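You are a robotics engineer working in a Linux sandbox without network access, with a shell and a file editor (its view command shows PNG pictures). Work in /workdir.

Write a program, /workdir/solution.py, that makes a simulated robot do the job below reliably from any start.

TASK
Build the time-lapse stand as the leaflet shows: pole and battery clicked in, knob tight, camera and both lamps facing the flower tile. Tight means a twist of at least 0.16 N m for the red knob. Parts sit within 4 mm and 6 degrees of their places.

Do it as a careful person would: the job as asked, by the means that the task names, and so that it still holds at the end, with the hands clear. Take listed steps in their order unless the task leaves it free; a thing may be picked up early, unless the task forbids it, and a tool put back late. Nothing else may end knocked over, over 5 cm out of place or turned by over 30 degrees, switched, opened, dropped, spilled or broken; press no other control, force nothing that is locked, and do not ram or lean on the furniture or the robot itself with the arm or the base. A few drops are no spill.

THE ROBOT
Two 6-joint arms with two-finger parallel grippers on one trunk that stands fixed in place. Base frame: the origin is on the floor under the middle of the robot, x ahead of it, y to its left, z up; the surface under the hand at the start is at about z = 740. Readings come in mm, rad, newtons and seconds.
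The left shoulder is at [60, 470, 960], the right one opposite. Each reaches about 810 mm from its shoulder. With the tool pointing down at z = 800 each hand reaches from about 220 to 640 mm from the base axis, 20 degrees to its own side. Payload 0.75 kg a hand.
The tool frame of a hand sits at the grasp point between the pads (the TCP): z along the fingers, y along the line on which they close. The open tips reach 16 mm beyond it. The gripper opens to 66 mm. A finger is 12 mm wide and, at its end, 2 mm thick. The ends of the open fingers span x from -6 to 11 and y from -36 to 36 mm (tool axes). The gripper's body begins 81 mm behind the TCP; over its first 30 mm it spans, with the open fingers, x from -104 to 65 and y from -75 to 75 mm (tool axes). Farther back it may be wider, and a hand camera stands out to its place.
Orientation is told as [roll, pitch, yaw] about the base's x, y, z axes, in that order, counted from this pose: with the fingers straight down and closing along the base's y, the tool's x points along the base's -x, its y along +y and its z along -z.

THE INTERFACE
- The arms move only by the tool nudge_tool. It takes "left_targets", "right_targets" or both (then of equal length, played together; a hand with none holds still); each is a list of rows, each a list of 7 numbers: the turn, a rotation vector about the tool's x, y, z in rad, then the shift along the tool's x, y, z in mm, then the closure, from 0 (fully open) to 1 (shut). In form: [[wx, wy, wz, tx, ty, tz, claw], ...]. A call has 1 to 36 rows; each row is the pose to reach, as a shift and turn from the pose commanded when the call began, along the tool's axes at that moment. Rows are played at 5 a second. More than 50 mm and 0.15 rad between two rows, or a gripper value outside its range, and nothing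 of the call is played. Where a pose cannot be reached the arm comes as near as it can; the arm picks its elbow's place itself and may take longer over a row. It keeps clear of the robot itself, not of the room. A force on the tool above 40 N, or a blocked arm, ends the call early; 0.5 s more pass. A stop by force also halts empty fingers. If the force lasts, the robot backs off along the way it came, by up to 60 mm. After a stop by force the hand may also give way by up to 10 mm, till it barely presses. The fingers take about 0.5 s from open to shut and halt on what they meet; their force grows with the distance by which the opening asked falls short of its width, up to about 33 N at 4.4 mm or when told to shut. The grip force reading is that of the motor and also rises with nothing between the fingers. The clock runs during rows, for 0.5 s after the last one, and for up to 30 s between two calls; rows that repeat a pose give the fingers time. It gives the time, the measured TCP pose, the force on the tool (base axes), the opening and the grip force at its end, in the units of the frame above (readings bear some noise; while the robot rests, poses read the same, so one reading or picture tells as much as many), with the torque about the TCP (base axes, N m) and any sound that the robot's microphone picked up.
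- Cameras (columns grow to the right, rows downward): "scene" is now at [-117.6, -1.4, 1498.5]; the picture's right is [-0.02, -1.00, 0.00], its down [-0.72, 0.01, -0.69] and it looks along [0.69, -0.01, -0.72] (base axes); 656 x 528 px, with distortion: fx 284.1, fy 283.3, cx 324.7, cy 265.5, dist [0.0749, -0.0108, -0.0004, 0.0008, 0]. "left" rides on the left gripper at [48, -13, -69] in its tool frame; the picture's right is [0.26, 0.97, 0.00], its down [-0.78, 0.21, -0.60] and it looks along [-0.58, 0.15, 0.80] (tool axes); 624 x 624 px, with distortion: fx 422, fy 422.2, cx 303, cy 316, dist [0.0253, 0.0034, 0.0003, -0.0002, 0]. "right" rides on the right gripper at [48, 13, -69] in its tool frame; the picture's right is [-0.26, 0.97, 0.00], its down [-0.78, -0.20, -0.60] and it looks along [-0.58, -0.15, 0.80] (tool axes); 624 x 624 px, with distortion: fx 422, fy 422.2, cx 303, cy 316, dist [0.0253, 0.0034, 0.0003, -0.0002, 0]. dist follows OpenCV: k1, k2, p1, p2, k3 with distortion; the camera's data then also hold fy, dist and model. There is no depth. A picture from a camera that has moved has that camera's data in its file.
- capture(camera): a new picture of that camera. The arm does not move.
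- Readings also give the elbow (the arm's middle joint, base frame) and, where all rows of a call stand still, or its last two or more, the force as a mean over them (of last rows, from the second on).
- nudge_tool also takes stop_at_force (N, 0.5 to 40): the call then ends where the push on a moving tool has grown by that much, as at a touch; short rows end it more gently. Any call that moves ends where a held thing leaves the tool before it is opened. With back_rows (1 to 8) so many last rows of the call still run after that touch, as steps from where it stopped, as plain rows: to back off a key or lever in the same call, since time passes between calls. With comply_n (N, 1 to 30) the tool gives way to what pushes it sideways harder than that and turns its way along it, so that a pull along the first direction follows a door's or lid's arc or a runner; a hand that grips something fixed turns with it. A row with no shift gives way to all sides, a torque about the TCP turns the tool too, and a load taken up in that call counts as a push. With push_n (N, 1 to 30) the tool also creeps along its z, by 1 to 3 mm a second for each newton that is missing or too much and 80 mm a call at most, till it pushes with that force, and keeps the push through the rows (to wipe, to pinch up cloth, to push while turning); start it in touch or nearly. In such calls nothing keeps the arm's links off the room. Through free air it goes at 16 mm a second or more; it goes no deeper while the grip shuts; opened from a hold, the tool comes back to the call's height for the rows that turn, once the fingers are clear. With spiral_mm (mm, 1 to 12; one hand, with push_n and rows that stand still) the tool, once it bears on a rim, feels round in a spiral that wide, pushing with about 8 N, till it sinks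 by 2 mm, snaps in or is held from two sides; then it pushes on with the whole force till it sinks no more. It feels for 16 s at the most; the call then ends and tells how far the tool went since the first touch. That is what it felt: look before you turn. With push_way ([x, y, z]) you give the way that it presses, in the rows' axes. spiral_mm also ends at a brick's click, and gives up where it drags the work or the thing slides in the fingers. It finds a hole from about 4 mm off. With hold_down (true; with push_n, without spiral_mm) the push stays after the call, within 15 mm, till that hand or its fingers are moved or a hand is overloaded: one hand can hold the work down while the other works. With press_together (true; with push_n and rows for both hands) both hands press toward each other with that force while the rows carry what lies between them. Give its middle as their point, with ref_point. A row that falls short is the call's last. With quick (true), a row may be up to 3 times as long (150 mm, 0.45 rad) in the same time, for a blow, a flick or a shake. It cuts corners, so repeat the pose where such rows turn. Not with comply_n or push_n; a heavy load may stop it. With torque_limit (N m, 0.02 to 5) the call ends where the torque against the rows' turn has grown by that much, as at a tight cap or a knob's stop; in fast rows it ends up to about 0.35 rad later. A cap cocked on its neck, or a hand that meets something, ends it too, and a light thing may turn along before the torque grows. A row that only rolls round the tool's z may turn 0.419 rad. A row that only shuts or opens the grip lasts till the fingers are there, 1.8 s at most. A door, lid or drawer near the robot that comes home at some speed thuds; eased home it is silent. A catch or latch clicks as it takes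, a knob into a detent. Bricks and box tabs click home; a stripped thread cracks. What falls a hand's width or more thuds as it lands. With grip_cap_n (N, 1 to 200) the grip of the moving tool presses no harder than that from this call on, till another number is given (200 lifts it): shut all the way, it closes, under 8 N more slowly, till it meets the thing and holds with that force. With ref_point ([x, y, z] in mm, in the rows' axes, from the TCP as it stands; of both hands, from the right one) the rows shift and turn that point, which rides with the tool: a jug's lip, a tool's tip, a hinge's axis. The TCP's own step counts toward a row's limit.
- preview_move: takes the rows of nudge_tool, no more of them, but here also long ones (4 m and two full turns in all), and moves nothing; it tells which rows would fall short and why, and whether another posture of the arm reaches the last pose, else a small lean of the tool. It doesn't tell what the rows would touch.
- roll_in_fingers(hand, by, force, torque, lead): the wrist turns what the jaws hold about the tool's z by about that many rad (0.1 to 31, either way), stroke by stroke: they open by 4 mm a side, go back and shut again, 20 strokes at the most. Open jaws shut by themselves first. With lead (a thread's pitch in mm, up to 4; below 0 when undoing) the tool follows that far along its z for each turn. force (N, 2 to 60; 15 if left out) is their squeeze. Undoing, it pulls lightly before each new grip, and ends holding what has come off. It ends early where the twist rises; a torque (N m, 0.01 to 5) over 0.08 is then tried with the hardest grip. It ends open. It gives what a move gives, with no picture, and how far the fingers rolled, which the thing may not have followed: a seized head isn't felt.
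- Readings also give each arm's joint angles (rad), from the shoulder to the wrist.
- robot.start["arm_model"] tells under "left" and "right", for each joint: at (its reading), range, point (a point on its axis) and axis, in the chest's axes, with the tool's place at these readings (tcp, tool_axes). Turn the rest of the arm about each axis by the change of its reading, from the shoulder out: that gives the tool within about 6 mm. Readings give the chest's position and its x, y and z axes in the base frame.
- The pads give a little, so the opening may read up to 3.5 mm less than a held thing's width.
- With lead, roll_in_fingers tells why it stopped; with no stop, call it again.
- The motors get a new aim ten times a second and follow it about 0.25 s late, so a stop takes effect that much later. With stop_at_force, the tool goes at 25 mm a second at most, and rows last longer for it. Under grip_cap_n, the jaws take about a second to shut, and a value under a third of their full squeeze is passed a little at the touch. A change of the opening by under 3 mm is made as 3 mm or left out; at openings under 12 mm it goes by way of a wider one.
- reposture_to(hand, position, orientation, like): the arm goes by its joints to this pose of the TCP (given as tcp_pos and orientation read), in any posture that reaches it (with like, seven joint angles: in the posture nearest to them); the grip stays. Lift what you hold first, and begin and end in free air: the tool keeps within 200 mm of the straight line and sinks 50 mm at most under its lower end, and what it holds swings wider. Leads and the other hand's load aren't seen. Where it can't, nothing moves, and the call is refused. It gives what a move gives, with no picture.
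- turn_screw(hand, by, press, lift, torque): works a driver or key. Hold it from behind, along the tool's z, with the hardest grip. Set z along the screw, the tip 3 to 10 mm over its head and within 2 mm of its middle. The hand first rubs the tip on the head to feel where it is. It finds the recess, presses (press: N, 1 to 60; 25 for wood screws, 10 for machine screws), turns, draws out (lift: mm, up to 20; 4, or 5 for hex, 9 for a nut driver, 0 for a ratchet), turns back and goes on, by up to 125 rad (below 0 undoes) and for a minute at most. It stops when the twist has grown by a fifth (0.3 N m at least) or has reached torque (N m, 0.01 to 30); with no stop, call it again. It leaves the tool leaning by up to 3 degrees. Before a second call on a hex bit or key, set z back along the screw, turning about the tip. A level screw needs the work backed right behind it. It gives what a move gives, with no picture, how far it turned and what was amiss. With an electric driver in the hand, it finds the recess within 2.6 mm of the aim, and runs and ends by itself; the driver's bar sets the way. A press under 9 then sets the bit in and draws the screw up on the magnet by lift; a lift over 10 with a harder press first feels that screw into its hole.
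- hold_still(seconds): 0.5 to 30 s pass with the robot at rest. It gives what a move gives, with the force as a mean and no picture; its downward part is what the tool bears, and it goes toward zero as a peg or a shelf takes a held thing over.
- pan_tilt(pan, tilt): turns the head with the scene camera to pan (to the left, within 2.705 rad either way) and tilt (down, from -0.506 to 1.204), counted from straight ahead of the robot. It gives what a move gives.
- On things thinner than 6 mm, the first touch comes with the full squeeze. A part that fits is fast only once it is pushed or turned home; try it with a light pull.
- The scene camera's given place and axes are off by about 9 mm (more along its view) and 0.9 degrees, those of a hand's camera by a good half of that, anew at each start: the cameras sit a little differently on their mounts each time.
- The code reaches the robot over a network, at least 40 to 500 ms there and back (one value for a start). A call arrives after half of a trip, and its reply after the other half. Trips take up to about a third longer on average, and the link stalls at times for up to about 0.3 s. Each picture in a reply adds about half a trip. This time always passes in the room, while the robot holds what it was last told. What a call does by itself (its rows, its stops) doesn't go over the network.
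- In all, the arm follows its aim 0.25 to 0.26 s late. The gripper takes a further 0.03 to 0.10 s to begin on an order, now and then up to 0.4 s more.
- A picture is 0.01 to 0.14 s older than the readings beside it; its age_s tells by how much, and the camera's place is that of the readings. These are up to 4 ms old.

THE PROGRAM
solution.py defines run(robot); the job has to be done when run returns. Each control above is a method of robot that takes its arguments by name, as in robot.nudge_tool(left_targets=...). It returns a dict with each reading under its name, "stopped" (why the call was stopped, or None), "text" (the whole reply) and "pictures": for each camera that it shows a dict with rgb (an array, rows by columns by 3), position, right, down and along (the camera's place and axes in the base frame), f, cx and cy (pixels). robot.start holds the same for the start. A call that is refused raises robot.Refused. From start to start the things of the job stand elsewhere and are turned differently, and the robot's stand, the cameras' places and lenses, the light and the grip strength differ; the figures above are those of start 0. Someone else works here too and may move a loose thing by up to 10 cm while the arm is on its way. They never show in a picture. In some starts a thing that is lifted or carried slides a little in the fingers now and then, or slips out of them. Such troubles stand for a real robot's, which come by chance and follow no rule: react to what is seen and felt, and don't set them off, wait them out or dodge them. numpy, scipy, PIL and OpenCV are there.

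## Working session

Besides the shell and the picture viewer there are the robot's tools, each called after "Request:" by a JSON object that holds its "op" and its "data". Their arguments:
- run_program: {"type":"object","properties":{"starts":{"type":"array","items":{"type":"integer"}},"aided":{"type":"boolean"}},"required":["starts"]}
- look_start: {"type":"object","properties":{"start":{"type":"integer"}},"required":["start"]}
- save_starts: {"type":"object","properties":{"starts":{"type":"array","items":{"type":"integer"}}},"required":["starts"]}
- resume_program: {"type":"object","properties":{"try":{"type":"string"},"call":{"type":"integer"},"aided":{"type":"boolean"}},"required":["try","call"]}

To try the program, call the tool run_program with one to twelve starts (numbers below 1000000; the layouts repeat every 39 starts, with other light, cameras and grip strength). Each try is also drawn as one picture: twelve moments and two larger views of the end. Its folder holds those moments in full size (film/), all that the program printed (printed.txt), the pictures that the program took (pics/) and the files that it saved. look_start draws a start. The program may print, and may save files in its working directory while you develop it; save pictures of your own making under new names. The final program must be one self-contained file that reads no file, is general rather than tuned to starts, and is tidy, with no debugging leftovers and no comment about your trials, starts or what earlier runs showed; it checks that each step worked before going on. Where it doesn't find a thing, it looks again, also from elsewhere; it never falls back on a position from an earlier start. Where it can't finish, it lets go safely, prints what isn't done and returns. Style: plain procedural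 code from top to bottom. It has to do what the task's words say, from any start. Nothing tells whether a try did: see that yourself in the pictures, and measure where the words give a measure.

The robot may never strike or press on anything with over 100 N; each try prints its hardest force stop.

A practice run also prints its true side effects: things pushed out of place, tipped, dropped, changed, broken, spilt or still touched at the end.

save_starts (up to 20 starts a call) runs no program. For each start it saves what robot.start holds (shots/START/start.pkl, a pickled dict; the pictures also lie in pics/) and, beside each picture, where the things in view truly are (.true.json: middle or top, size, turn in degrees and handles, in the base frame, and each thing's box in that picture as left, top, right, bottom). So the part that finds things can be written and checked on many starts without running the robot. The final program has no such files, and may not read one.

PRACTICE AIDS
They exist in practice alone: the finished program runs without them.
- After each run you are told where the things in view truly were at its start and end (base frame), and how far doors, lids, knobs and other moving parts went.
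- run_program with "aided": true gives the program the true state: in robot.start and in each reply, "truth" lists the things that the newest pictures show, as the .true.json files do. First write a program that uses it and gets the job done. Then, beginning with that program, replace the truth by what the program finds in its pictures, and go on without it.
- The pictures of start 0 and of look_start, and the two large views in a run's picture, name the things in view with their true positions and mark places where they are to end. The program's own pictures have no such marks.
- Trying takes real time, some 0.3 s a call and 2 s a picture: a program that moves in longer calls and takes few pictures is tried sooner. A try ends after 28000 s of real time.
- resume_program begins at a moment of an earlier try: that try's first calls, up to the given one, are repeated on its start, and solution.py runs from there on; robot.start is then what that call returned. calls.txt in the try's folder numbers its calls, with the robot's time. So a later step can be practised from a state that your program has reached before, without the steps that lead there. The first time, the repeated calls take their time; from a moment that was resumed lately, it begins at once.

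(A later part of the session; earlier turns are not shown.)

Request:
{"op": "run_program", "data": {"starts": [1000,1003,1006,1009,1012,1015,1018,1021,1024,1027,1030,1033]}}

```text
start 1000: the program did not end by itself; ended at 143 s after 66 calls; force stops 0; side effects: none; picture: runs/065_start1000/film.png
truly, at the start (base frame, mm): stand base middle [522.0, -59.0, 763.0], turned -84.0 degrees; flower tile middle [331.0, -424.0, 752.0], turned 112.0 degrees; camera boom middle [461.0, -263.0, 765.0], turned -90.0 degrees; counterweight middle [406.0, 290.0, 756.0], turned 156.0 degrees; little camera middle [616.0, -324.0, 758.0], turned 106.0 degrees; little lamp middle [358.0, 102.0, 749.0], turned -124.0 degrees; little lamp middle [462.0, 175.0, 800.0], turned -92.0 degrees; orange battery middle [486.0, 295.0, 759.0], turned 109.0 degrees; square pole middle [546.0, 268.0, 833.0], turned -92.0 degrees; red knob middle [398.0, 197.0, 758.0], turned -15.0 degrees; boom and camera board middle [458.0, -315.0, 748.0], turned -90.0 degrees; pole and lamp board middle [475.0, 225.0, 750.0], turned -92.0 degrees
truly, at the end (base frame, mm): stand base middle [522.0, -59.0, 763.0], turned -84.0 degrees; flower tile middle [331.0, -424.0, 752.0], turned 112.0 degrees; camera boom middle [461.0, -263.0, 765.0], turned -90.0 degrees; counterweight middle [406.0, 290.0, 756.0], turned 156.0 degrees; little camera middle [616.0, -324.0, 758.0], turned 106.0 degrees; little lamp middle [358.0, 102.0, 749.0], turned -124.0 degrees; little lamp middle [462.0, 175.0, 800.0], turned -92.0 degrees; orange battery middle [486.0, 295.0, 759.0], turned 109.0 degrees; square pole middle [546.0, 268.0, 833.0], turned -92.0 degrees; red knob middle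 [398.0, 197.0, 758.0], turned -15.0 degrees; boom and camera board middle [458.0, -315.0, 748.0], turned -90.0 degrees

start 1003: the program ran to its end; ended at 1348 s after 659 calls; force stops 0; side effects: none; picture: runs/065_start1003/film.png
truly, at the start (base frame, mm): stand base middle [459.0, 46.0, 763.0], turned -92.0 degrees; flower tile middle [344.0, -307.0, 754.0], turned 93.0 degrees; camera boom middle [429.0, -183.0, 765.0], turned -81.0 degrees; counterweight middle [379.0, 374.0, 756.0], turned 137.0 degrees; little camera middle [547.0, -286.0, 765.0], turned 45.0 degrees; little lamp middle [561.0, 244.0, 753.0], turned -2.0 degrees; little lamp middle [446.0, 250.0, 800.0], turned -90.0 degrees; orange battery middle [468.0, 367.0, 759.0], turned 112.0 degrees; square pole middle [528.0, 345.0, 833.0], turned -90.0 degrees; red knob middle [388.0, 301.0, 758.0], turned 18.0 degrees; pole and lamp board middle [458.0, 300.0, 750.0], turned -90.0 degrees; boom and camera board middle [435.0, -235.0, 748.0], turned -81.0 degrees
truly, at the end (base frame, mm): stand base middle [351.0, 50.0, 763.0], turned -87.0 degrees; flower tile middle [312.0, 48.0, 768.0], turned 3.0 degrees; camera boom middle [384.0, 52.0, 919.0], turned -87.0 degrees; counterweight middle [468.0, 57.0, 920.0], turned -55.0 degrees; little camera middle [311.0, 48.0, 912.0], turned 93.0 degrees; little lamp middle [306.0, 144.0, 814.0], turned 2.0 degrees; little lamp middle [316.0, -47.0, 814.0], turned -177.0 degrees; orange battery middle [420.0, -24.0, 778.0], turned 92.0 degrees; square pole middle [416.0, 53.0, 847.0], turned -177.0 degrees; red knob middle [416.0, 53.0, 937.0], turned 137.0 degrees; pole and lamp board middle [450.0, 301.0,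 750.0], turned -90.0 degrees; boom and camera board middle [433.0, -235.0, 748.0], turned -81.0 degrees
A step failed and is made good: the right arm was stopped: stopped in row 7 (right hand): the held thing left the tool; the commanded pose is now the measured one.
The stand is built.

start 1006: the program did not end by itself; ended at 130 s after 66 calls; force stops 0; side effects: none; picture: runs/065_start1006/film.png
truly, at the start (base frame, mm): stand base middle [510.0, -7.0, 763.0], turned -89.0 degrees; flower tile middle [327.0, -332.0, 753.0], turned -148.0 degrees; camera boom middle [461.0, -213.0, 765.0], turned -90.0 degrees; counterweight middle [406.0, 273.0, 756.0], turned -173.0 degrees; little camera middle [567.0, -329.0, 765.0], turned 1.0 degrees; little lamp middle [551.0, 234.0, 762.0], turned 142.0 degrees; little lamp middle [446.0, 200.0, 800.0], turned -90.0 degrees; orange battery middle [465.0, 341.0, 759.0], turned -129.0 degrees; square pole middle [528.0, 295.0, 833.0], turned -90.0 degrees; red knob middle [392.0, 160.0, 758.0], turned 104.0 degrees; pole and lamp board middle [458.0, 250.0, 750.0], turned -90.0 degrees; boom and camera board middle [458.0, -265.0, 748.0], turned -90.0 degrees
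truly, at the end (base frame, mm): stand base middle [510.0, -7.0, 763.0], turned -89.0 degrees; flower tile middle [327.0, -332.0, 753.0], turned -148.0 degrees; camera boom middle [461.0, -213.0, 765.0], turned -90.0 degrees; counterweight middle [406.0, 273.0, 756.0], turned -173.0 degrees; little camera middle [567.0, -329.0, 765.0], turned 1.0 degrees; little lamp middle [551.0, 234.0, 762.0], turned 142.0 degrees; little lamp middle [446.0, 200.0, 800.0], turned -90.0 degrees; orange battery middle [465.0, 341.0, 759.0], turned -129.0 degrees; square pole middle [528.0, 295.0, 833.0], turned -90.0 degrees; red knob middle [392.0, 160.0, 758.0], turned 104.0 degrees; boom and camera board middle [458.0, -265.0, 748.0], turned -90.0 degrees; pole and lamp board middle [458.0, 250.0, 750.0], turned -90.0 degrees

start 1009: the program ran to its end; ended at 1751 s after 874 calls; force stops 0; side effects: none; picture: runs/065_start1009/film.png
truly, at the start (base frame, mm): stand base middle [561.0, -73.0, 763.0], turned -9.0 degrees; flower tile middle [451.0, -376.0, 754.0], turned -4.0 degrees; camera boom middle [513.0, -256.0, 765.0], turned -93.0 degrees; counterweight middle [618.0, 286.0, 756.0], turned 100.0 degrees; little camera middle [574.0, -362.0, 765.0], turned -93.0 degrees; little lamp middle [606.0, 150.0, 761.0], turned 137.0 degrees; little lamp middle [457.0, 108.0, 755.0], turned 73.0 degrees; orange battery middle [418.0, 243.0, 759.0], turned -110.0 degrees; square pole middle [577.0, 241.0, 833.0], turned -94.0 degrees; red knob middle [416.0, 156.0, 758.0], turned -94.0 degrees; boom and camera board middle [507.0, -308.0, 748.0], turned -93.0 degrees; pole and lamp board middle [504.0, 200.0, 750.0], turned -94.0 degrees
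truly, at the end (base frame, mm): stand base middle [438.0, -96.0, 763.0], turned 0.0 degrees; flower tile middle [437.0, -135.0, 768.0], turned 180.0 degrees; camera boom middle [439.0, -63.0, 919.0], turned 0.0 degrees; counterweight middle [439.0, 22.0, 920.0], turned 24.0 degrees; little camera middle [438.0, -136.0, 912.0], turned 179.0 degrees; little lamp middle [342.0, -135.0, 814.0], turned 90.0 degrees; little lamp middle [533.0, -136.0, 814.0], turned -90.0 degrees; orange battery middle [517.0, -31.0, 778.0], turned 179.0 degrees; square pole middle [439.0, -31.0, 847.0], turned -90.0 degrees; red knob middle [439.0, -31.0, 937.0], turned 165.0 degrees; boom and camera board middle [507.0, -308.0, 748.0], turned -93.0 degrees
A step failed and is made good: the base is not where it was.
The stand is built.

start 1012: the program ran to its end; ended at 1504 s after 631 calls; force stops 0; side effects: none; picture: runs/065_start1012/film.png
truly, at the start (base frame, mm): stand base middle [492.0, -45.0, 763.0], turned -172.0 degrees; flower tile middle [342.0, -418.0, 752.0], turned -88.0 degrees; camera boom middle [485.0, -269.0, 765.0], turned -93.0 degrees; counterweight middle [394.0, 271.0, 756.0], turned 45.0 degrees; little camera middle [609.0, -410.0, 761.0], turned -175.0 degrees; little lamp middle [499.0, 290.0, 755.0], turned 106.0 degrees; little lamp middle [458.0, 141.0, 800.0], turned -84.0 degrees; orange battery middle [451.0, 235.0, 764.0], turned -84.0 degrees; square pole middle [530.0, 243.0, 833.0], turned -84.0 degrees; red knob middle [395.0, 141.0, 758.0], turned -83.0 degrees; boom and camera board middle [479.0, -321.0, 748.0], turned -93.0 degrees; pole and lamp board middle [465.0, 192.0, 750.0], turned -84.0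 degrees
truly, at the end (base frame, mm): stand base middle [392.0, -17.0, 763.0], turned -174.0 degrees; flower tile middle [388.0, 23.0, 768.0], turned -174.0 degrees; camera boom middle [396.0, -50.0, 919.0], turned -174.0 degrees; counterweight middle [404.0, -134.0, 920.0], turned -104.0 degrees; little camera middle [388.0, 23.0, 912.0], turned -174.0 degrees; little lamp middle [293.0, 13.0, 814.0], turned 96.0 degrees; little lamp middle [483.0, 33.0, 814.0], turned -84.0 degrees; orange battery middle [322.0, -90.0, 778.0], turned -174.0 degrees; square pole middle [399.0, -82.0, 847.0], turned -84.0 degrees; red knob middle [399.0, -82.0, 937.0], turned -128.0 degrees; boom and camera board middle [479.0, -321.0, 748.0], turned -93.0 degrees
A step failed and is made good: the right arm was stopped: stopped in row 1 (right hand): the held thing left the tool; the commanded pose is now the measured one.
The stand is built.

start 1015: the program ran to its end; ended at 1483 s after 761 calls; force stops 0; side effects: none; picture: runs/065_start1015/film.png
truly, at the start (base frame, mm): stand base middle [563.0, -59.0, 763.0], turned -88.0 degrees; flower tile middle [539.0, -420.0, 753.0], turned -53.0 degrees; camera boom middle [460.0, -323.0, 765.0], turned -92.0 degrees; counterweight middle [425.0, 220.0, 756.0], turned -66.0 degrees; little camera middle [639.0, -369.0, 758.0], turned 70.0 degrees; little lamp middle [525.0, 202.0, 755.0], turned 107.0 degrees; little lamp middle [533.0, 138.0, 755.0], turned -91.0 degrees; orange battery middle [509.0, 261.0, 764.0], turned -76.0 degrees; square pole middle [586.0, 280.0, 833.0], turned -76.0 degrees; red knob middle [458.0, 151.0, 758.0], turned -76.0 degrees; boom and camera board middle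 [508.0, -315.0, 748.0], turned -90.0 degrees; pole and lamp board middle [529.0, 219.0, 750.0], turned -76.0 degrees
truly, at the end (base frame, mm): stand base middle [393.0, -71.0, 763.0], turned -90.0 degrees; flower tile middle [352.0, -71.0, 768.0], turned 90.0 degrees; camera boom middle [425.0, -72.0, 919.0], turned -90.0 degrees; counterweight middle [509.0, -72.0, 920.0], turned 80.0 degrees; little camera middle [352.0, -72.0, 912.0], turned 90.0 degrees; little lamp middle [352.0, 24.0, 814.0], turned 0.0 degrees; little lamp middle [353.0, -167.0, 814.0], turned -179.0 degrees; orange battery middle [458.0, -149.0, 778.0], turned -90.0 degrees; square pole middle [458.0, -71.0, 847.0], turned -89.0 degrees; red knob middle [458.0, -71.0, 937.0], turned -88.0 degrees; boom and camera board middle [508.0, -315.0, 748.0], turned -90.0 degrees
A step failed and is made good: the base is not where it was.
The stand is built.

start 1018: the program ran to its end; ended at 1584 s after 798 calls; force stops 0; side effects: none; picture: runs/065_start1018/film.png
truly, at the start (base frame, mm): stand base middle [502.0, -65.0, 763.0], turned -95.0 degrees; flower tile middle [406.0, -400.0, 754.0], turned 25.0 degrees; camera boom middle [505.0, -282.0, 765.0], turned -95.0 degrees; counterweight middle [432.0, 273.0, 756.0], turned 50.0 degrees; little camera middle [666.0, -228.0, 758.0], turned 50.0 degrees; little lamp middle [575.0, 123.0, 762.0], turned -76.0 degrees; little lamp middle [494.0, 149.0, 800.0], turned -92.0 degrees; orange battery middle [531.0, 222.0, 759.0], turned 77.0 degrees; square pole middle [578.0, 242.0, 833.0], turned -92.0 degrees; red knob middle [435.0, 148.0, 758.0], turned -65.0 degrees; pole and lamp board middle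 [507.0, 199.0, 750.0], turned -92.0 degrees; boom and camera board middle [498.0, -334.0, 748.0], turned -95.0 degrees
truly, at the end (base frame, mm): stand base middle [399.0, -89.0, 763.0], turned -92.0 degrees; flower tile middle [358.0, -88.0, 768.0], turned 88.0 degrees; camera boom middle [432.0, -90.0, 919.0], turned -92.0 degrees; counterweight middle [515.0, -94.0, 920.0], turned 148.0 degrees; little camera middle [359.0, -87.0, 912.0], turned -92.0 degrees; little lamp middle [362.0, 8.0, 814.0], turned -2.0 degrees; little lamp middle [355.0, -182.0, 814.0], turned 178.0 degrees; orange battery middle [461.0, -169.0, 779.0], turned -92.0 degrees; square pole middle [464.0, -91.0, 847.0], turned -91.0 degrees; red knob middle [464.0, -91.0, 937.0], turned -150.0 degrees; boom and camera board middle [498.0, -334.0, 748.0], turned -95.0 degrees
The stand is built.

start 1021: the program ran to its end; ended at 1466 s after 731 calls; force stops 0; side effects: none; picture: runs/065_start1021/film.png
truly, at the start (base frame, mm): stand base middle [453.0, -27.0, 763.0], turned -4.0 degrees; flower tile middle [338.0, -326.0, 754.0], turned 59.0 degrees; camera boom middle [450.0, -206.0, 765.0], turned -85.0 degrees; counterweight middle [371.0, 340.0, 756.0], turned -174.0 degrees; little camera middle [599.0, -334.0, 761.0], turned -15.0 degrees; little lamp middle [447.0, 162.0, 760.0], turned -1.0 degrees; little lamp middle [565.0, 205.0, 755.0], turned 2.0 degrees; orange battery middle [482.0, 266.0, 759.0], turned 86.0 degrees; square pole middle [528.0, 295.0, 833.0], turned -90.0 degrees; red knob middle [369.0, 223.0, 758.0], turned -113.0 degrees; pole and lamp board middle [458.0, 250.0, 750.0], turned -90.0 degrees; boom and camera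 board middle [452.0, -258.0, 748.0], turned -85.0 degrees
truly, at the end (base frame, mm): stand base middle [368.0, -11.0, 763.0], turned 0.0 degrees; flower tile middle [368.0, -51.0, 768.0], turned -90.0 degrees; camera boom middle [368.0, 21.0, 919.0], turned 0.0 degrees; counterweight middle [368.0, 105.0, 921.0], turned 104.0 degrees; little camera middle [368.0, -52.0, 912.0], turned 180.0 degrees; little lamp middle [463.0, -52.0, 814.0], turned -90.0 degrees; little lamp middle [272.0, -51.0, 814.0], turned 90.0 degrees; orange battery middle [446.0, 53.0, 778.0], turned 0.0 degrees; square pole middle [368.0, 54.0, 847.0], turned 180.0 degrees; red knob middle [368.0, 54.0, 937.0], turned 104.0 degrees; boom and camera board middle [451.0, -260.0, 748.0], turned -85.0 degrees; pole and lamp board middle [455.0, 251.0, 750.0], turned -90.0 degrees
A step failed and is made good: no free way for the left arm.
A step failed and is made good: no free way for the left arm.
A step failed and is made good: no free way for the left arm.
Not done: weight

start 1024: the program did not end by itself; ended at 147 s after 68 calls; force stops 0; side effects: none; picture: runs/065_start1024/film.png
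truly, at the start (base frame, mm): stand base middle [464.0, 85.0, 763.0], turned 158.0 degrees; flower tile middle [298.0, -261.0, 753.0], turned 124.0 degrees; camera boom middle [420.0, -119.0, 765.0], turned -87.0 degrees; counterweight middle [308.0, 390.0, 756.0], turned 17.0 degrees; little camera middle [582.0, -250.0, 760.0], turned -110.0 degrees; little lamp middle [458.0, 308.0, 762.0], turned -160.0 degrees; little lamp middle [387.0, 330.0, 762.0], turned -171.0 degrees; orange battery middle [369.0, 439.0, 759.0], turned 100.0 degrees; square pole middle [483.0, 398.0, 833.0], turned -90.0 degrees; red knob middle [321.0, 283.0, 758.0], turned 94.0 degrees; boom and camera board middle [420.0, -171.0, 748.0], turned -87.0 degrees; pole and lamp board middle [413.0, 353.0, 750.0], turned -90.0 degrees; camera stand leaflet middle [741.0, 82.0, 873.0], turned -87.0 degrees
truly, at the end (base frame, mm): stand base middle [464.0, 85.0, 763.0], turned 158.0 degrees; flower tile middle [298.0, -261.0, 753.0], turned 124.0 degrees; camera boom middle [420.0, -119.0, 765.0], turned -87.0 degrees; counterweight middle [308.0, 390.0, 756.0], turned 17.0 degrees; little camera middle [582.0, -250.0, 760.0], turned -110.0 degrees; little lamp middle [458.0, 308.0, 762.0], turned -160.0 degrees; little lamp middle [387.0, 330.0, 762.0], turned -171.0 degrees; orange battery middle [369.0, 439.0, 759.0], turned 100.0 degrees; square pole middle [483.0, 398.0, 833.0], turned -90.0 degrees; red knob middle [321.0, 283.0, 758.0], turned 94.0 degrees; pole and lamp board middle [413.0, 353.0, 750.0], turned -90.0 degrees

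start 1027: the program ran to its end; ended at 1469 s after 702 calls; force stops 0; side effects: none; picture: runs/065_start1027/film.png
truly, at the start (base frame, mm): stand base middle [592.0, 24.0, 763.0], turned 4.0 degrees; flower tile middle [420.0, -273.0, 754.0], turned -64.0 degrees; camera boom middle [531.0, -168.0, 765.0], turned -91.0 degrees; counterweight middle [457.0, 370.0, 756.0], turned -83.0 degrees; little camera middle [628.0, -296.0, 765.0], turned 102.0 degrees; little lamp middle [585.0, 218.0, 752.0], turned 56.0 degrees; little lamp middle [542.0, 285.0, 800.0], turned -83.0 degrees; orange battery middle [531.0, 380.0, 764.0], turned -83.0 degrees; square pole middle [611.0, 390.0, 833.0], turned -83.0 degrees; red knob middle [500.0, 178.0, 752.0], turned 66.0 degrees; boom and camera board middle [527.0, -220.0, 748.0], turned -91.0 degrees; pole and lamp board middle [547.0, 336.0, 750.0], turned -83.0 degrees
truly, at the end (base frame, mm): stand base middle [433.0, -5.0, 763.0], turned 0.0 degrees; flower tile middle [433.0, -46.0, 768.0], turned 90.0 degrees; camera boom middle [434.0, 27.0, 919.0], turned 0.0 degrees; counterweight middle [433.0, 112.0, 921.0], turned -26.0 degrees; little camera middle [434.0, -45.0, 912.0], turned 180.0 degrees; little lamp middle [337.0, -45.0, 814.0], turned 90.0 degrees; little lamp middle [528.0, -46.0, 814.0], turned -90.0 degrees; orange battery middle [511.0, 59.0, 778.0], turned -1.0 degrees; square pole middle [433.0, 60.0, 847.0], turned 180.0 degrees; red knob middle [433.0, 60.0, 937.0], turned 105.0 degrees
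The stand is built.

start 1030: the program ran to its end; ended at 1523 s after 665 calls; force stops 0; side effects: none; picture: runs/065_start1030/film.png
truly, at the start (base frame, mm): stand base middle [411.0, -62.0, 763.0], turned -88.0 degrees; flower tile middle [302.0, -360.0, 754.0], turned 66.0 degrees; camera boom middle [477.0, -279.0, 765.0], turned 95.0 degrees; counterweight middle [336.0, 272.0, 756.0], turned 77.0 degrees; little camera middle [588.0, -404.0, 758.0], turned -105.0 degrees; little lamp middle [519.0, 128.0, 752.0], turned -72.0 degrees; little lamp middle [428.0, 185.0, 762.0], turned 117.0 degrees; orange battery middle [412.0, 256.0, 764.0], turned -92.0 degrees; square pole middle [492.0, 253.0, 833.0], turned -92.0 degrees; red knob middle [322.0, 180.0, 758.0], turned 179.0 degrees; pole and lamp board middle [420.0, 210.0, 750.0], turned -92.0 degrees; boom and camera board middle [408.0, -315.0, 748.0], turned -90.0 degrees
truly, at the end (base frame, mm): stand base middle [344.0, -68.0, 763.0], turned -91.0 degrees; flower tile middle [303.0, -66.0, 768.0], turned 89.0 degrees; camera boom middle [376.0, -69.0, 919.0], turned -91.0 degrees; counterweight middle [460.0, -71.0, 920.0], turned -111.0 degrees; little camera middle [303.0, -67.0, 913.0], turned 89.0 degrees; little lamp middle [306.0, 29.0, 814.0], turned -1.0 degrees; little lamp middle [301.0, -162.0, 814.0], turned 177.0 degrees; orange battery middle [407.0, -147.0, 778.0], turned -91.0 degrees; square pole middle [409.0, -69.0, 847.0], turned -91.0 degrees; red knob middle [409.0, -69.0, 937.0], turned -31.0 degrees; boom and camera board middle [408.0, -315.0, 748.0], turned -90.0 degrees; pole and lamp board middle [419.0, 210.0, 750.0], turned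 -92.0 degrees
A step failed and is made good: the knob is not where it was.
A step failed and is made good: no free way for the right arm.
The stand is built.

start 1033: the program ran to its end; ended at 1515 s after 670 calls; force stops 0; side effects: none; picture: runs/065_start1033/film.png
truly, at the start (base frame, mm): stand base middle [408.0, 10.0, 763.0], turned -88.0 degrees; flower tile middle [286.0, -360.0, 754.0], turned -8.0 degrees; camera boom middle [406.0, -225.0, 765.0], turned 103.0 degrees; counterweight middle [340.0, 310.0, 756.0], turned -81.0 degrees; little camera middle [550.0, -347.0, 758.0], turned 175.0 degrees; little lamp middle [492.0, 247.0, 754.0], turned 117.0 degrees; little lamp middle [323.0, 250.0, 753.0], turned -89.0 degrees; orange battery middle [398.0, 295.0, 764.0], turned -90.0 degrees; square pole middle [478.0, 295.0, 833.0], turned -90.0 degrees; red knob middle [345.0, 198.0, 758.0], turned 166.0 degrees; pole and lamp board middle [408.0, 250.0, 750.0], turned -90.0 degrees; boom and camera board middle [380.0, -308.0, 748.0], turned -83.0 degrees
truly, at the end (base frame, mm): stand base middle [313.0, -5.0, 763.0], turned -104.0 degrees; flower tile middle [275.0, 5.0, 768.0], turned 166.0 degrees; camera boom middle [345.0, -14.0, 919.0], turned -103.0 degrees; counterweight middle [426.0, -33.0, 920.0], turned 99.0 degrees; little camera middle [274.0, 3.0, 913.0], turned -103.0 degrees; little lamp middle [298.0, 97.0, 814.0], turned -14.0 degrees; little lamp middle [251.0, -88.0, 814.0], turned 166.0 degrees; orange battery middle [357.0, -97.0, 778.0], turned 76.0 degrees; square pole middle [376.0, -21.0, 847.0], turned 75.0 degrees; red knob middle [376.0, -21.0, 937.0], turned -119.0 degrees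; boom and camera board middle [380.0, -308.0, 748.0], turned -83.0 degrees; pole and lamp board middle [408.0, 250.0, 750.0], turned -90.0 degrees
A step failed and is made good: no free way for the left arm.
A step failed and is made good: no free way for the left arm.
A step failed and is made good: no free way for the left arm.
A step failed and is made good: the left hand is blocked.
A step failed and is made good: the stand has shifted.
The stand is built.
```

```bash
cd /workdir; for s in 1000 1006 1024; do echo == $s; ls runs/065_start$s; cat runs/065_start$s/printed.txt; tail -4 runs/065_start$s/calls.txt | cut -c1-250; ls -la --time-style=full-iso runs/065_start$s/pics | tail -3; done; ls -la --time-style=full-iso runs/065_start*/film.png; dmesg 2>/dev/null | tail -20; free -m
```

```text
== 1000
calls.txt
film
film.png
pics
printed.txt
solution.py
63 136.9 s capture
64 140.7 s nudge_tool
65 140.9 s capture
66 143.3 s nudge_tool
-rw-r--r-- 1 agent agent 561385 1970-01-01 00:00:00.000000000 +0000 079_right.png
-rw-r--r-- 1 agent agent    274 1970-01-01 00:00:00.000000000 +0000 081_right.json
-rw-r--r-- 1 agent agent 579963 1970-01-01 00:00:00.000000000 +0000 081_right.png
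== 1006
calls.txt
film
film.png
pics
printed.txt
solution.py
63 124.8 s capture
64 127.4 s nudge_tool
65 127.5 s capture
66 129.9 s nudge_tool
-rw-r--r-- 1 agent agent 526103 1970-01-01 00:00:00.000000000 +0000 079_right.png
-rw-r--r-- 1 agent agent    274 1970-01-01 00:00:00.000000000 +0000 081_right.json
-rw-r--r-- 1 agent agent 529074 1970-01-01 00:00:00.000000000 +0000 081_right.png
== 1024
calls.txt
film
film.png
pics
printed.txt
solution.py
65 140.6 s capture
66 144.2 s nudge_tool
67 144.3 s capture
68 146.6 s nudge_tool
-rw-r--r-- 1 agent agent 520397 1970-01-01 00:00:00.000000000 +0000 081_right.png
-rw-r--r-- 1 agent agent    276 1970-01-01 00:00:00.000000000 +0000 083_right.json
-rw-r--r-- 1 agent agent 528136 1970-01-01 00:00:00.000000000 +0000 083_right.png
-rw-r--r-- 1 agent agent 1060717 1970-01-01 00:00:00.000000000 +0000 runs/065_start1000/film.png
-rw-r--r-- 1 agent agent  973204 1970-01-01 00:00:00.000000000 +0000 runs/065_start1003/film.png
-rw-r--r-- 1 agent agent  990988 1970-01-01 00:00:00.000000000 +0000 runs/065_start1006/film.png
-rw-r--r-- 1 agent agent 1029904 1970-01-01 00:00:00.000000000 +0000 runs/065_start1009/film.png
-rw-r--r-- 1 agent agent 1005019 1970-01-01 00:00:00.000000000 +0000 runs/065_start1012/film.png
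-rw-r--r-- 1 agent agent 1001688 1970-01-01 00:00:00.000000000 +0000 runs/065_start1015/film.png
-rw-r--r-- 1 agent agent 1027461 1970-01-01 00:00:00.000000000 +0000 runs/065_start1018/film.png
-rw-r--r-- 1 agent agent 1003490 1970-01-01 00:00:00.000000000 +0000 runs/065_start1021/film.png
-rw-r--r-- 1 agent agent  968657 1970-01-01 00:00:00.000000000 +0000 runs/065_start1024/film.png
-rw-r--r-- 1 agent agent  996973 1970-01-01 00:00:00.000000000 +0000 runs/065_start1027/film.png
-rw-r--r-- 1 agent agent  970088 1970-01-01 00:00:00.000000000 +0000 runs/065_start1030/film.png
-rw-r--r-- 1 agent agent  987224 1970-01-01 00:00:00.000000000 +0000 runs/065_start1033/film.png
               total        used        free      shared  buff/cache   available
Mem:            3984         352        3660          13         189        3631
Swap:              0           0           0
```

```bash
cd /workdir && cat dev/full.py; cat dev/build.py; ls dev
```

```text
import sys; sys.path.insert(0,'/workdir/dev')
from wrap import *
def run(robot): go(robot)
import glob
def build(out='/workdir/dev/sol.py'):
    s=''.join(open(f).read() for f in sorted(glob.glob('/workdir/src/*.py')))
    open(out,'w').write(s.rstrip()+'\n'); return s
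if __name__=='__main__': build()
__pycache__
armerr.py
armfit.py
brief.sh
build.py
calall.py
calib.py
colstat.py
data.py
ed.py
ex.py
final.py
final_solution.py
findall.py
fitbase.py
fitfing.py
fitfing2.py
fitfing3.py
fitparts.py
fric.py
fric2.py
fric3.py
fric4.py
full.py
goals.py
ins.py
kin.py
lay.py
lg.sh
lm.py
mods.py
mont.py
par.sh
pics.py
plan1.py
plot.py
seg.sh
settle.py
show.py
sol.py
sum.sh
t_knob.py
tune.py
vis.py
walk1.py
wrap.py
```

```bash
cd /workdir && cat src/64_survey.py src/62_calibrate.py src/95_main.py
```

```text
# ---------------------------------------------------------------- looking round

PARTS = ['battery', 'knob', 'tile', 'camera', 'boom', 'pole', 'lamp', 'lamp', 'weight']
# The least edge score and surface score at which a fit is believed.
LEAST = {'pole': (0.5, 0.0), 'lamp board': (0.45, 0.4), 'weight': (0.62, 0.25), 'tile': (0.68, 0.25),
         'camera': (0.62, 0.25), 'leaflet': (0.6, 0.2)}


def middle(thing):
    return apply(thing.pose, thing.shape.middle)


def free_arm(point):
    """The nearer arm, or the other one if that holds something."""
    arm = job.arms[int(point[1] < 0)]
    return arm if arm.held is None else other_arm(arm)


def look(arm, target, distance, earlier=(), lowest=0.9, bend=0.0):
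    """Takes a picture of the target, from above or unlike the earlier ones. bend values unlike joint angles."""
    target = np.asarray(target, float)
    if arm.held is None and arm.opening < OPEN - 3:
        set_opening(arm, OPEN)
    for scale in (1, 1.25, 0.8, 1.6, 2):
        q, ways = viewpoints(arm, target, distance * scale, lowest)
        if len(q):
            break
    else:
        raise Trouble('the %s camera has no free view of %s' % (arm.name, target.round()))
    unlike = [norm(ways - unit(target - v.pivot)) + bend * norm((q - v.q) * [2, 2, 2, 1, 1, 0.5]) for v in earlier]
    worth = (np.min(unlike, 0) if earlier else -2 * ways[:, 2]) - 0.1 * np.abs(q - arm.q).max(1)
    travel(arm, q[worth.argmax()])
    return snapshot(arm)


def look_round(arm, target, distance, count, earlier=(), lowest=0.9):
    views = list(earlier)
    for _ in range(count):
        views.append(look(arm, target, distance, views, lowest))
    return views


def believed(thing, result):
    score, skin = LEAST.get(thing.name, (0.68, 0.35))
    return (result is not None and result.amount > 12 and result.score > score
            and (result.skin >= skin or result.score > 0.88 and result.amount > 40))


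def measure(thing, views, spread=(0.06, 3.0)):
    """Fits a thing near where it is thought to be. Gives the fit, or None if the thing is not there."""
    spread = np.repeat(spread, 3)
    if RESTS[thing.name] is FLAT or thing.seat is not None:
        spread[[0, 1, 5]] = 0.004, 0.004, 0.8
    result = fit(thing.shape, thing.pose, views, spread, [thing])
    result.skin = skin_score(thing, result)
    job.last_fit = (result.score, result.skin, result.amount)
    return result if believed(thing, result) else None


def place_at(thing, M):
    """Notes a thing's pose. A board always lies flat on the table. What is built on a thing goes along."""
    if 'board' in thing.name:
        M = on_table(*M[:2, 3], heading(M))
    for other in job.things:
        if other.seat is thing:
            place_at(other, M @ inv(thing.pose) @ other.pose)
    thing.pose = M


def calibrate_arm(arm, base):
    """Measures the camera's mount and the arm's errors from views of the base in many postures."""
    views = [snapshot(arm), look(arm, [490, 20 * arm.side, TABLE], 450)]
    find_mount(arm, views)
    learn_table_colour(arm, views)
    del views[0]
    for attempt in range(18):
        locate_view(views[-1])
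        if base.pose is None:
            result = search(base, views[-1:], np.array([490, 0]), 260)
            base.pose = result.pose if result is not None and result.score > 0.6 else None
        sighting = base.pose is not None and sight(views[-1], base, 0.13 if len(arm.sightings) < 3 else 0.05)
        views[-1].maps.clear()
        if sighting and sighting.score > 0.75:
            arm.sightings.append(sighting)
            calibrate(base)
        elif not job.arms[0].sightings:
            base.pose = None
        if len(arm.sightings) == 7:
            break
        if base.pose is None:
            views.append(look(arm, [490, 0, TABLE], 450, views))
        else:
            views.append(look(arm, middle(base), 300 + 50 * (attempt % 2), views, 0.75, 3.0))
    if len(arm.sightings) < 4:
        raise Trouble('the base was not seen well by the %s camera' % arm.name)
    return views


def table_edge(views):
    """How far ahead the table begins."""
    top, seen = evidence(views, TOP, ())
    weights = np.minimum(seen[0, 70:-70, :75], 1)
    profile = (top[0, 70:-70, :75] * weights).sum(0) / (weights.sum(0) + 5)
    return CORNER[0] + CELL * (np.convolve(profile, [1] * 8 + [-1] * 8, 'valid').argmax() + 7.5)


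def survey():
    """Calibrates both arms and finds every thing on the table."""
    job.things = [Record(name=name, shape=SHAPES[name], pose=None, seat=None, last=None, failures=[], moves=0,
                         least_room=0.8, clicked=False, done=False)
                  for name in ['base', 'lamp board', 'boom board', 'leaflet'] + PARTS]
    for arm in job.arms:
        relax(arm, afresh=True)
        park(arm)
    of_side = {}
    for arm in job.arms:
        of_base = calibrate_arm(arm, named('base'))
        y = 270 * arm.side
        views = look_round(arm, [470, y, TABLE], 400, 3) + [look(arm, [x, y, TABLE], 380) for x in (630, 360)]
        travel(arm, solve(arm, shift([330, 200 * arm.side, 1100]) @ turn(Z, -0.3 * arm.side) @ turn(Y, np.pi - 0.3))[0])
        of_side[arm.side] = views + [snapshot(arm), of_base[-7]]
        park(arm)
    both = of_side[1] + of_side[-1]
    for view in both:
        locate_view(view)
    job.edge = table_edge(both)
    for thing in job.things[1:]:
        side = -1 if thing.name in ('boom board', 'tile', 'camera', 'boom') else 1
        thing.last = np.array([470, 280 * side, TABLE])
        if thing.name == 'leaflet':
            result = search(thing, both)
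        else:
            result = search(thing, of_side[side], thing.last, 220 if 'board' in thing.name else 400)
        trace('survey', thing.name, result and (result.score, result.skin, result.amount))
        if believed(thing, result):
            thing.pose = result.pose
    if named('leaflet').pose is not None:
        job.back = 860
    if all(t.pose is not None for t in job.things[1:3]):
        job.centre, job.width = (middle(job.things[1]) + middle(job.things[2]))[1] / 2, 650
    job.floor, job.first_heading = TABLE, heading(named('base').pose)
    for thing in job.things:
        if thing.pose is None and thing.name != 'leaflet':
            with suppress(Trouble):
                find(thing)
        trace('found', thing)
# ---------------------------------------------------------------- calibrating the arms

def sight(view, thing, wide):
    """Fits a known thing in one view whose own place is in doubt by up to wide rad."""
    local = inv(view.pose) @ thing.pose
    P, along = sharp_edges(thing.shape, local, view, blockers(view, [thing])[:1])
    if len(P) < 20:
        return None
    steps = np.arange(-wide, wide + 1e-6, 0.012)
    turns = grid(steps, steps, np.linspace(-0.7, 0.7, 5) * wide)
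    match = edge_match(view, P, along, turn(turns) @ local)
    fits = []
    for _ in range(3):
        best = turns[match.argmax()]
        match[norm(turns - best) < 0.03] = -1
        loose = changed(view, pose=view.pose @ turn(-best), slack=np.diag(np.repeat([0.05, 20.0], 3) ** 2))
        result = fit(thing.shape, thing.pose, [loose], [1e-4] * 6, [thing], (7, 5, 3, 2, 1.2, 0.8))
        fits.append((result.score * result.amount ** 0.3, result.score, inv(loose.pose) @ result.parts[0].pose))
        if result.score > 0.85:
            break
    _, score, local = max(fits, key=lambda f: f[0])
    return Record(q=view.q, local=local, score=score)


def on_table(x, y, angle):
    return shift([x, y, TABLE]) @ turn(Z, angle)


def calibrate(base):
    """Finds both arms' errors and the base's pose from all sightings of the base."""
    def misses(x):
        out = [x[3:] / np.tile(CALIBRATION_SPREAD, 2)]
        for arm, errors in zip(job.arms, x[3:].reshape(2, -1)):
            if arm.sightings:
                cameras = tool_pose(arm, np.array([s.q for s in arm.sightings]), errors) @ arm.mount
                seen = cameras @ np.array([s.local for s in arm.sightings])
                out.append((untwist(inv(on_table(*x[:3])) @ seen) / np.repeat([0.004, 1.2], 3)).ravel())
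        return np.concatenate(out)

    start = np.r_[base.pose[:2, 3], heading(base.pose), job.arms[0].errors, job.arms[1].errors]
    scale = np.r_[5, 5, 0.01, np.tile(CALIBRATION_SPREAD, 2)]
    x = least_squares(misses, start, x_scale=scale, loss='soft_l1', f_scale=2.5).x
    base.pose = on_table(*x[:3])
    for arm, errors in zip(job.arms, x[3:].reshape(2, -1)):
        arm.errors = errors
        arm.goal = tool_pose(arm, arm.aim)
        arm.doubt = (0.005, 1.5) if len(arm.sightings) > 3 else (0.03, 6.0)




def line_up(camera):
    """Swings the boom, within its play on the pole, till the camera is straight over the tile."""
    base, boom = named('base'), named('boom')
    for _ in range(4):
        trace('CHECKPOINT')
        views = look_round(free_arm(middle(camera)), middle(camera), 270, 2, lowest=1.1)
        pairs = [(sight_holder(base, view), remeasure(camera, [view])) for view in views]
        offsets = [(inv(M) @ result.parts[0].pose)[0, 3] for M, result in pairs if M is not None and result is not None]
        trace('line up', np.array(offsets))
        if not offsets:
            continue
        if abs(np.mean(offsets)) < 2:
            return
        straight = base.pose @ SEATS['boom'][1][0]
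        place_at(boom, straight @ turn(Z, np.mean(offsets) / 105))
        for move in plan_moves(camera, [Record(pose=camera.pose, holder=None, cost=0.0)])[1]:
            close_on(move.arm, camera, move.grasp)
            glide(move.arm, straight @ inv(boom.pose) @ move.arm.goal, step=2.0)
            relax(move.arm)
            let_go(move.arm)
        camera.pose = seat_at(camera).pose
        place_at(boom, straight)


def assemble():
    """Takes the leaflet's steps in their order."""
    base = named('base')
    for name in ORDER:
        while waiting := [t for t in job.things if t.name == name and not t.done]:
            if not named('pole').done:
                bring_near(base)
            if len(waiting) > 1 and all(t.pose is not None for t in waiting):
                waiting.sort(key=lambda t: plan_moves(t, seats_of(t), stops_of(t))[0])
            build_in(waiting[0])
            trace('DONE', waiting[0])
            if name == 'pole':
                base.shape, waiting[0].pose, waiting[0].seat = SHAPES['base with pole'], None, None
    try:
        line_up(named('camera'))
    except Trouble as trouble:
        report(trouble)
        recover()


def check_stand():
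    """Looks once more at every part that only rests in its place. One that is not there counts as not done."""
    views = []
    for thing in job.things:
        if thing.done and thing.name in ('tile', 'lamp', 'camera', 'weight'):
            place, own = seat_at(thing), []
            while place is None or not sits_in(thing, place, own[-1:] or best_views(thing, thing.pose, views, 2)):
                if place is None or len(own) == 4:
                    trace('NOT SEEN AT THE END', thing)
                    thing.done, thing.seat = False, None
                    break
                own.append(look(free_arm(middle(thing)), middle(thing), 260, own, 0.7))
            views += own


def run(robot):
    job.robot, job.reading, job.random, job.things = robot, robot.start, np.random.default_rng(0), []
    job.floor, job.back, job.centre, job.width, job.catch = 925, 610, 0, 590, None
    job.arms = [make_arm('left', 1), make_arm('right', -1)]
    finish(survey)


def finish(survey):
    try:
        survey()
        for _ in range(2):
            assemble()
            check_stand()
            if all(t.done for t in job.things if t.name in PARTS):
                break
    except Exception as trouble:
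        trace('CRASH', __import__('traceback').format_exc())
        print('Stopped:', trouble)
        with suppress(Trouble):
            recover()
    for arm in job.arms:
        try:
            park(arm)
        except Trouble as trouble:
            print('Not drawn back:', trouble)
    missing = [t.name for t in job.things if t.name in PARTS and not t.done]
    print('Not done: ' + ', '.join(missing) if missing else 'The stand is built.')
```

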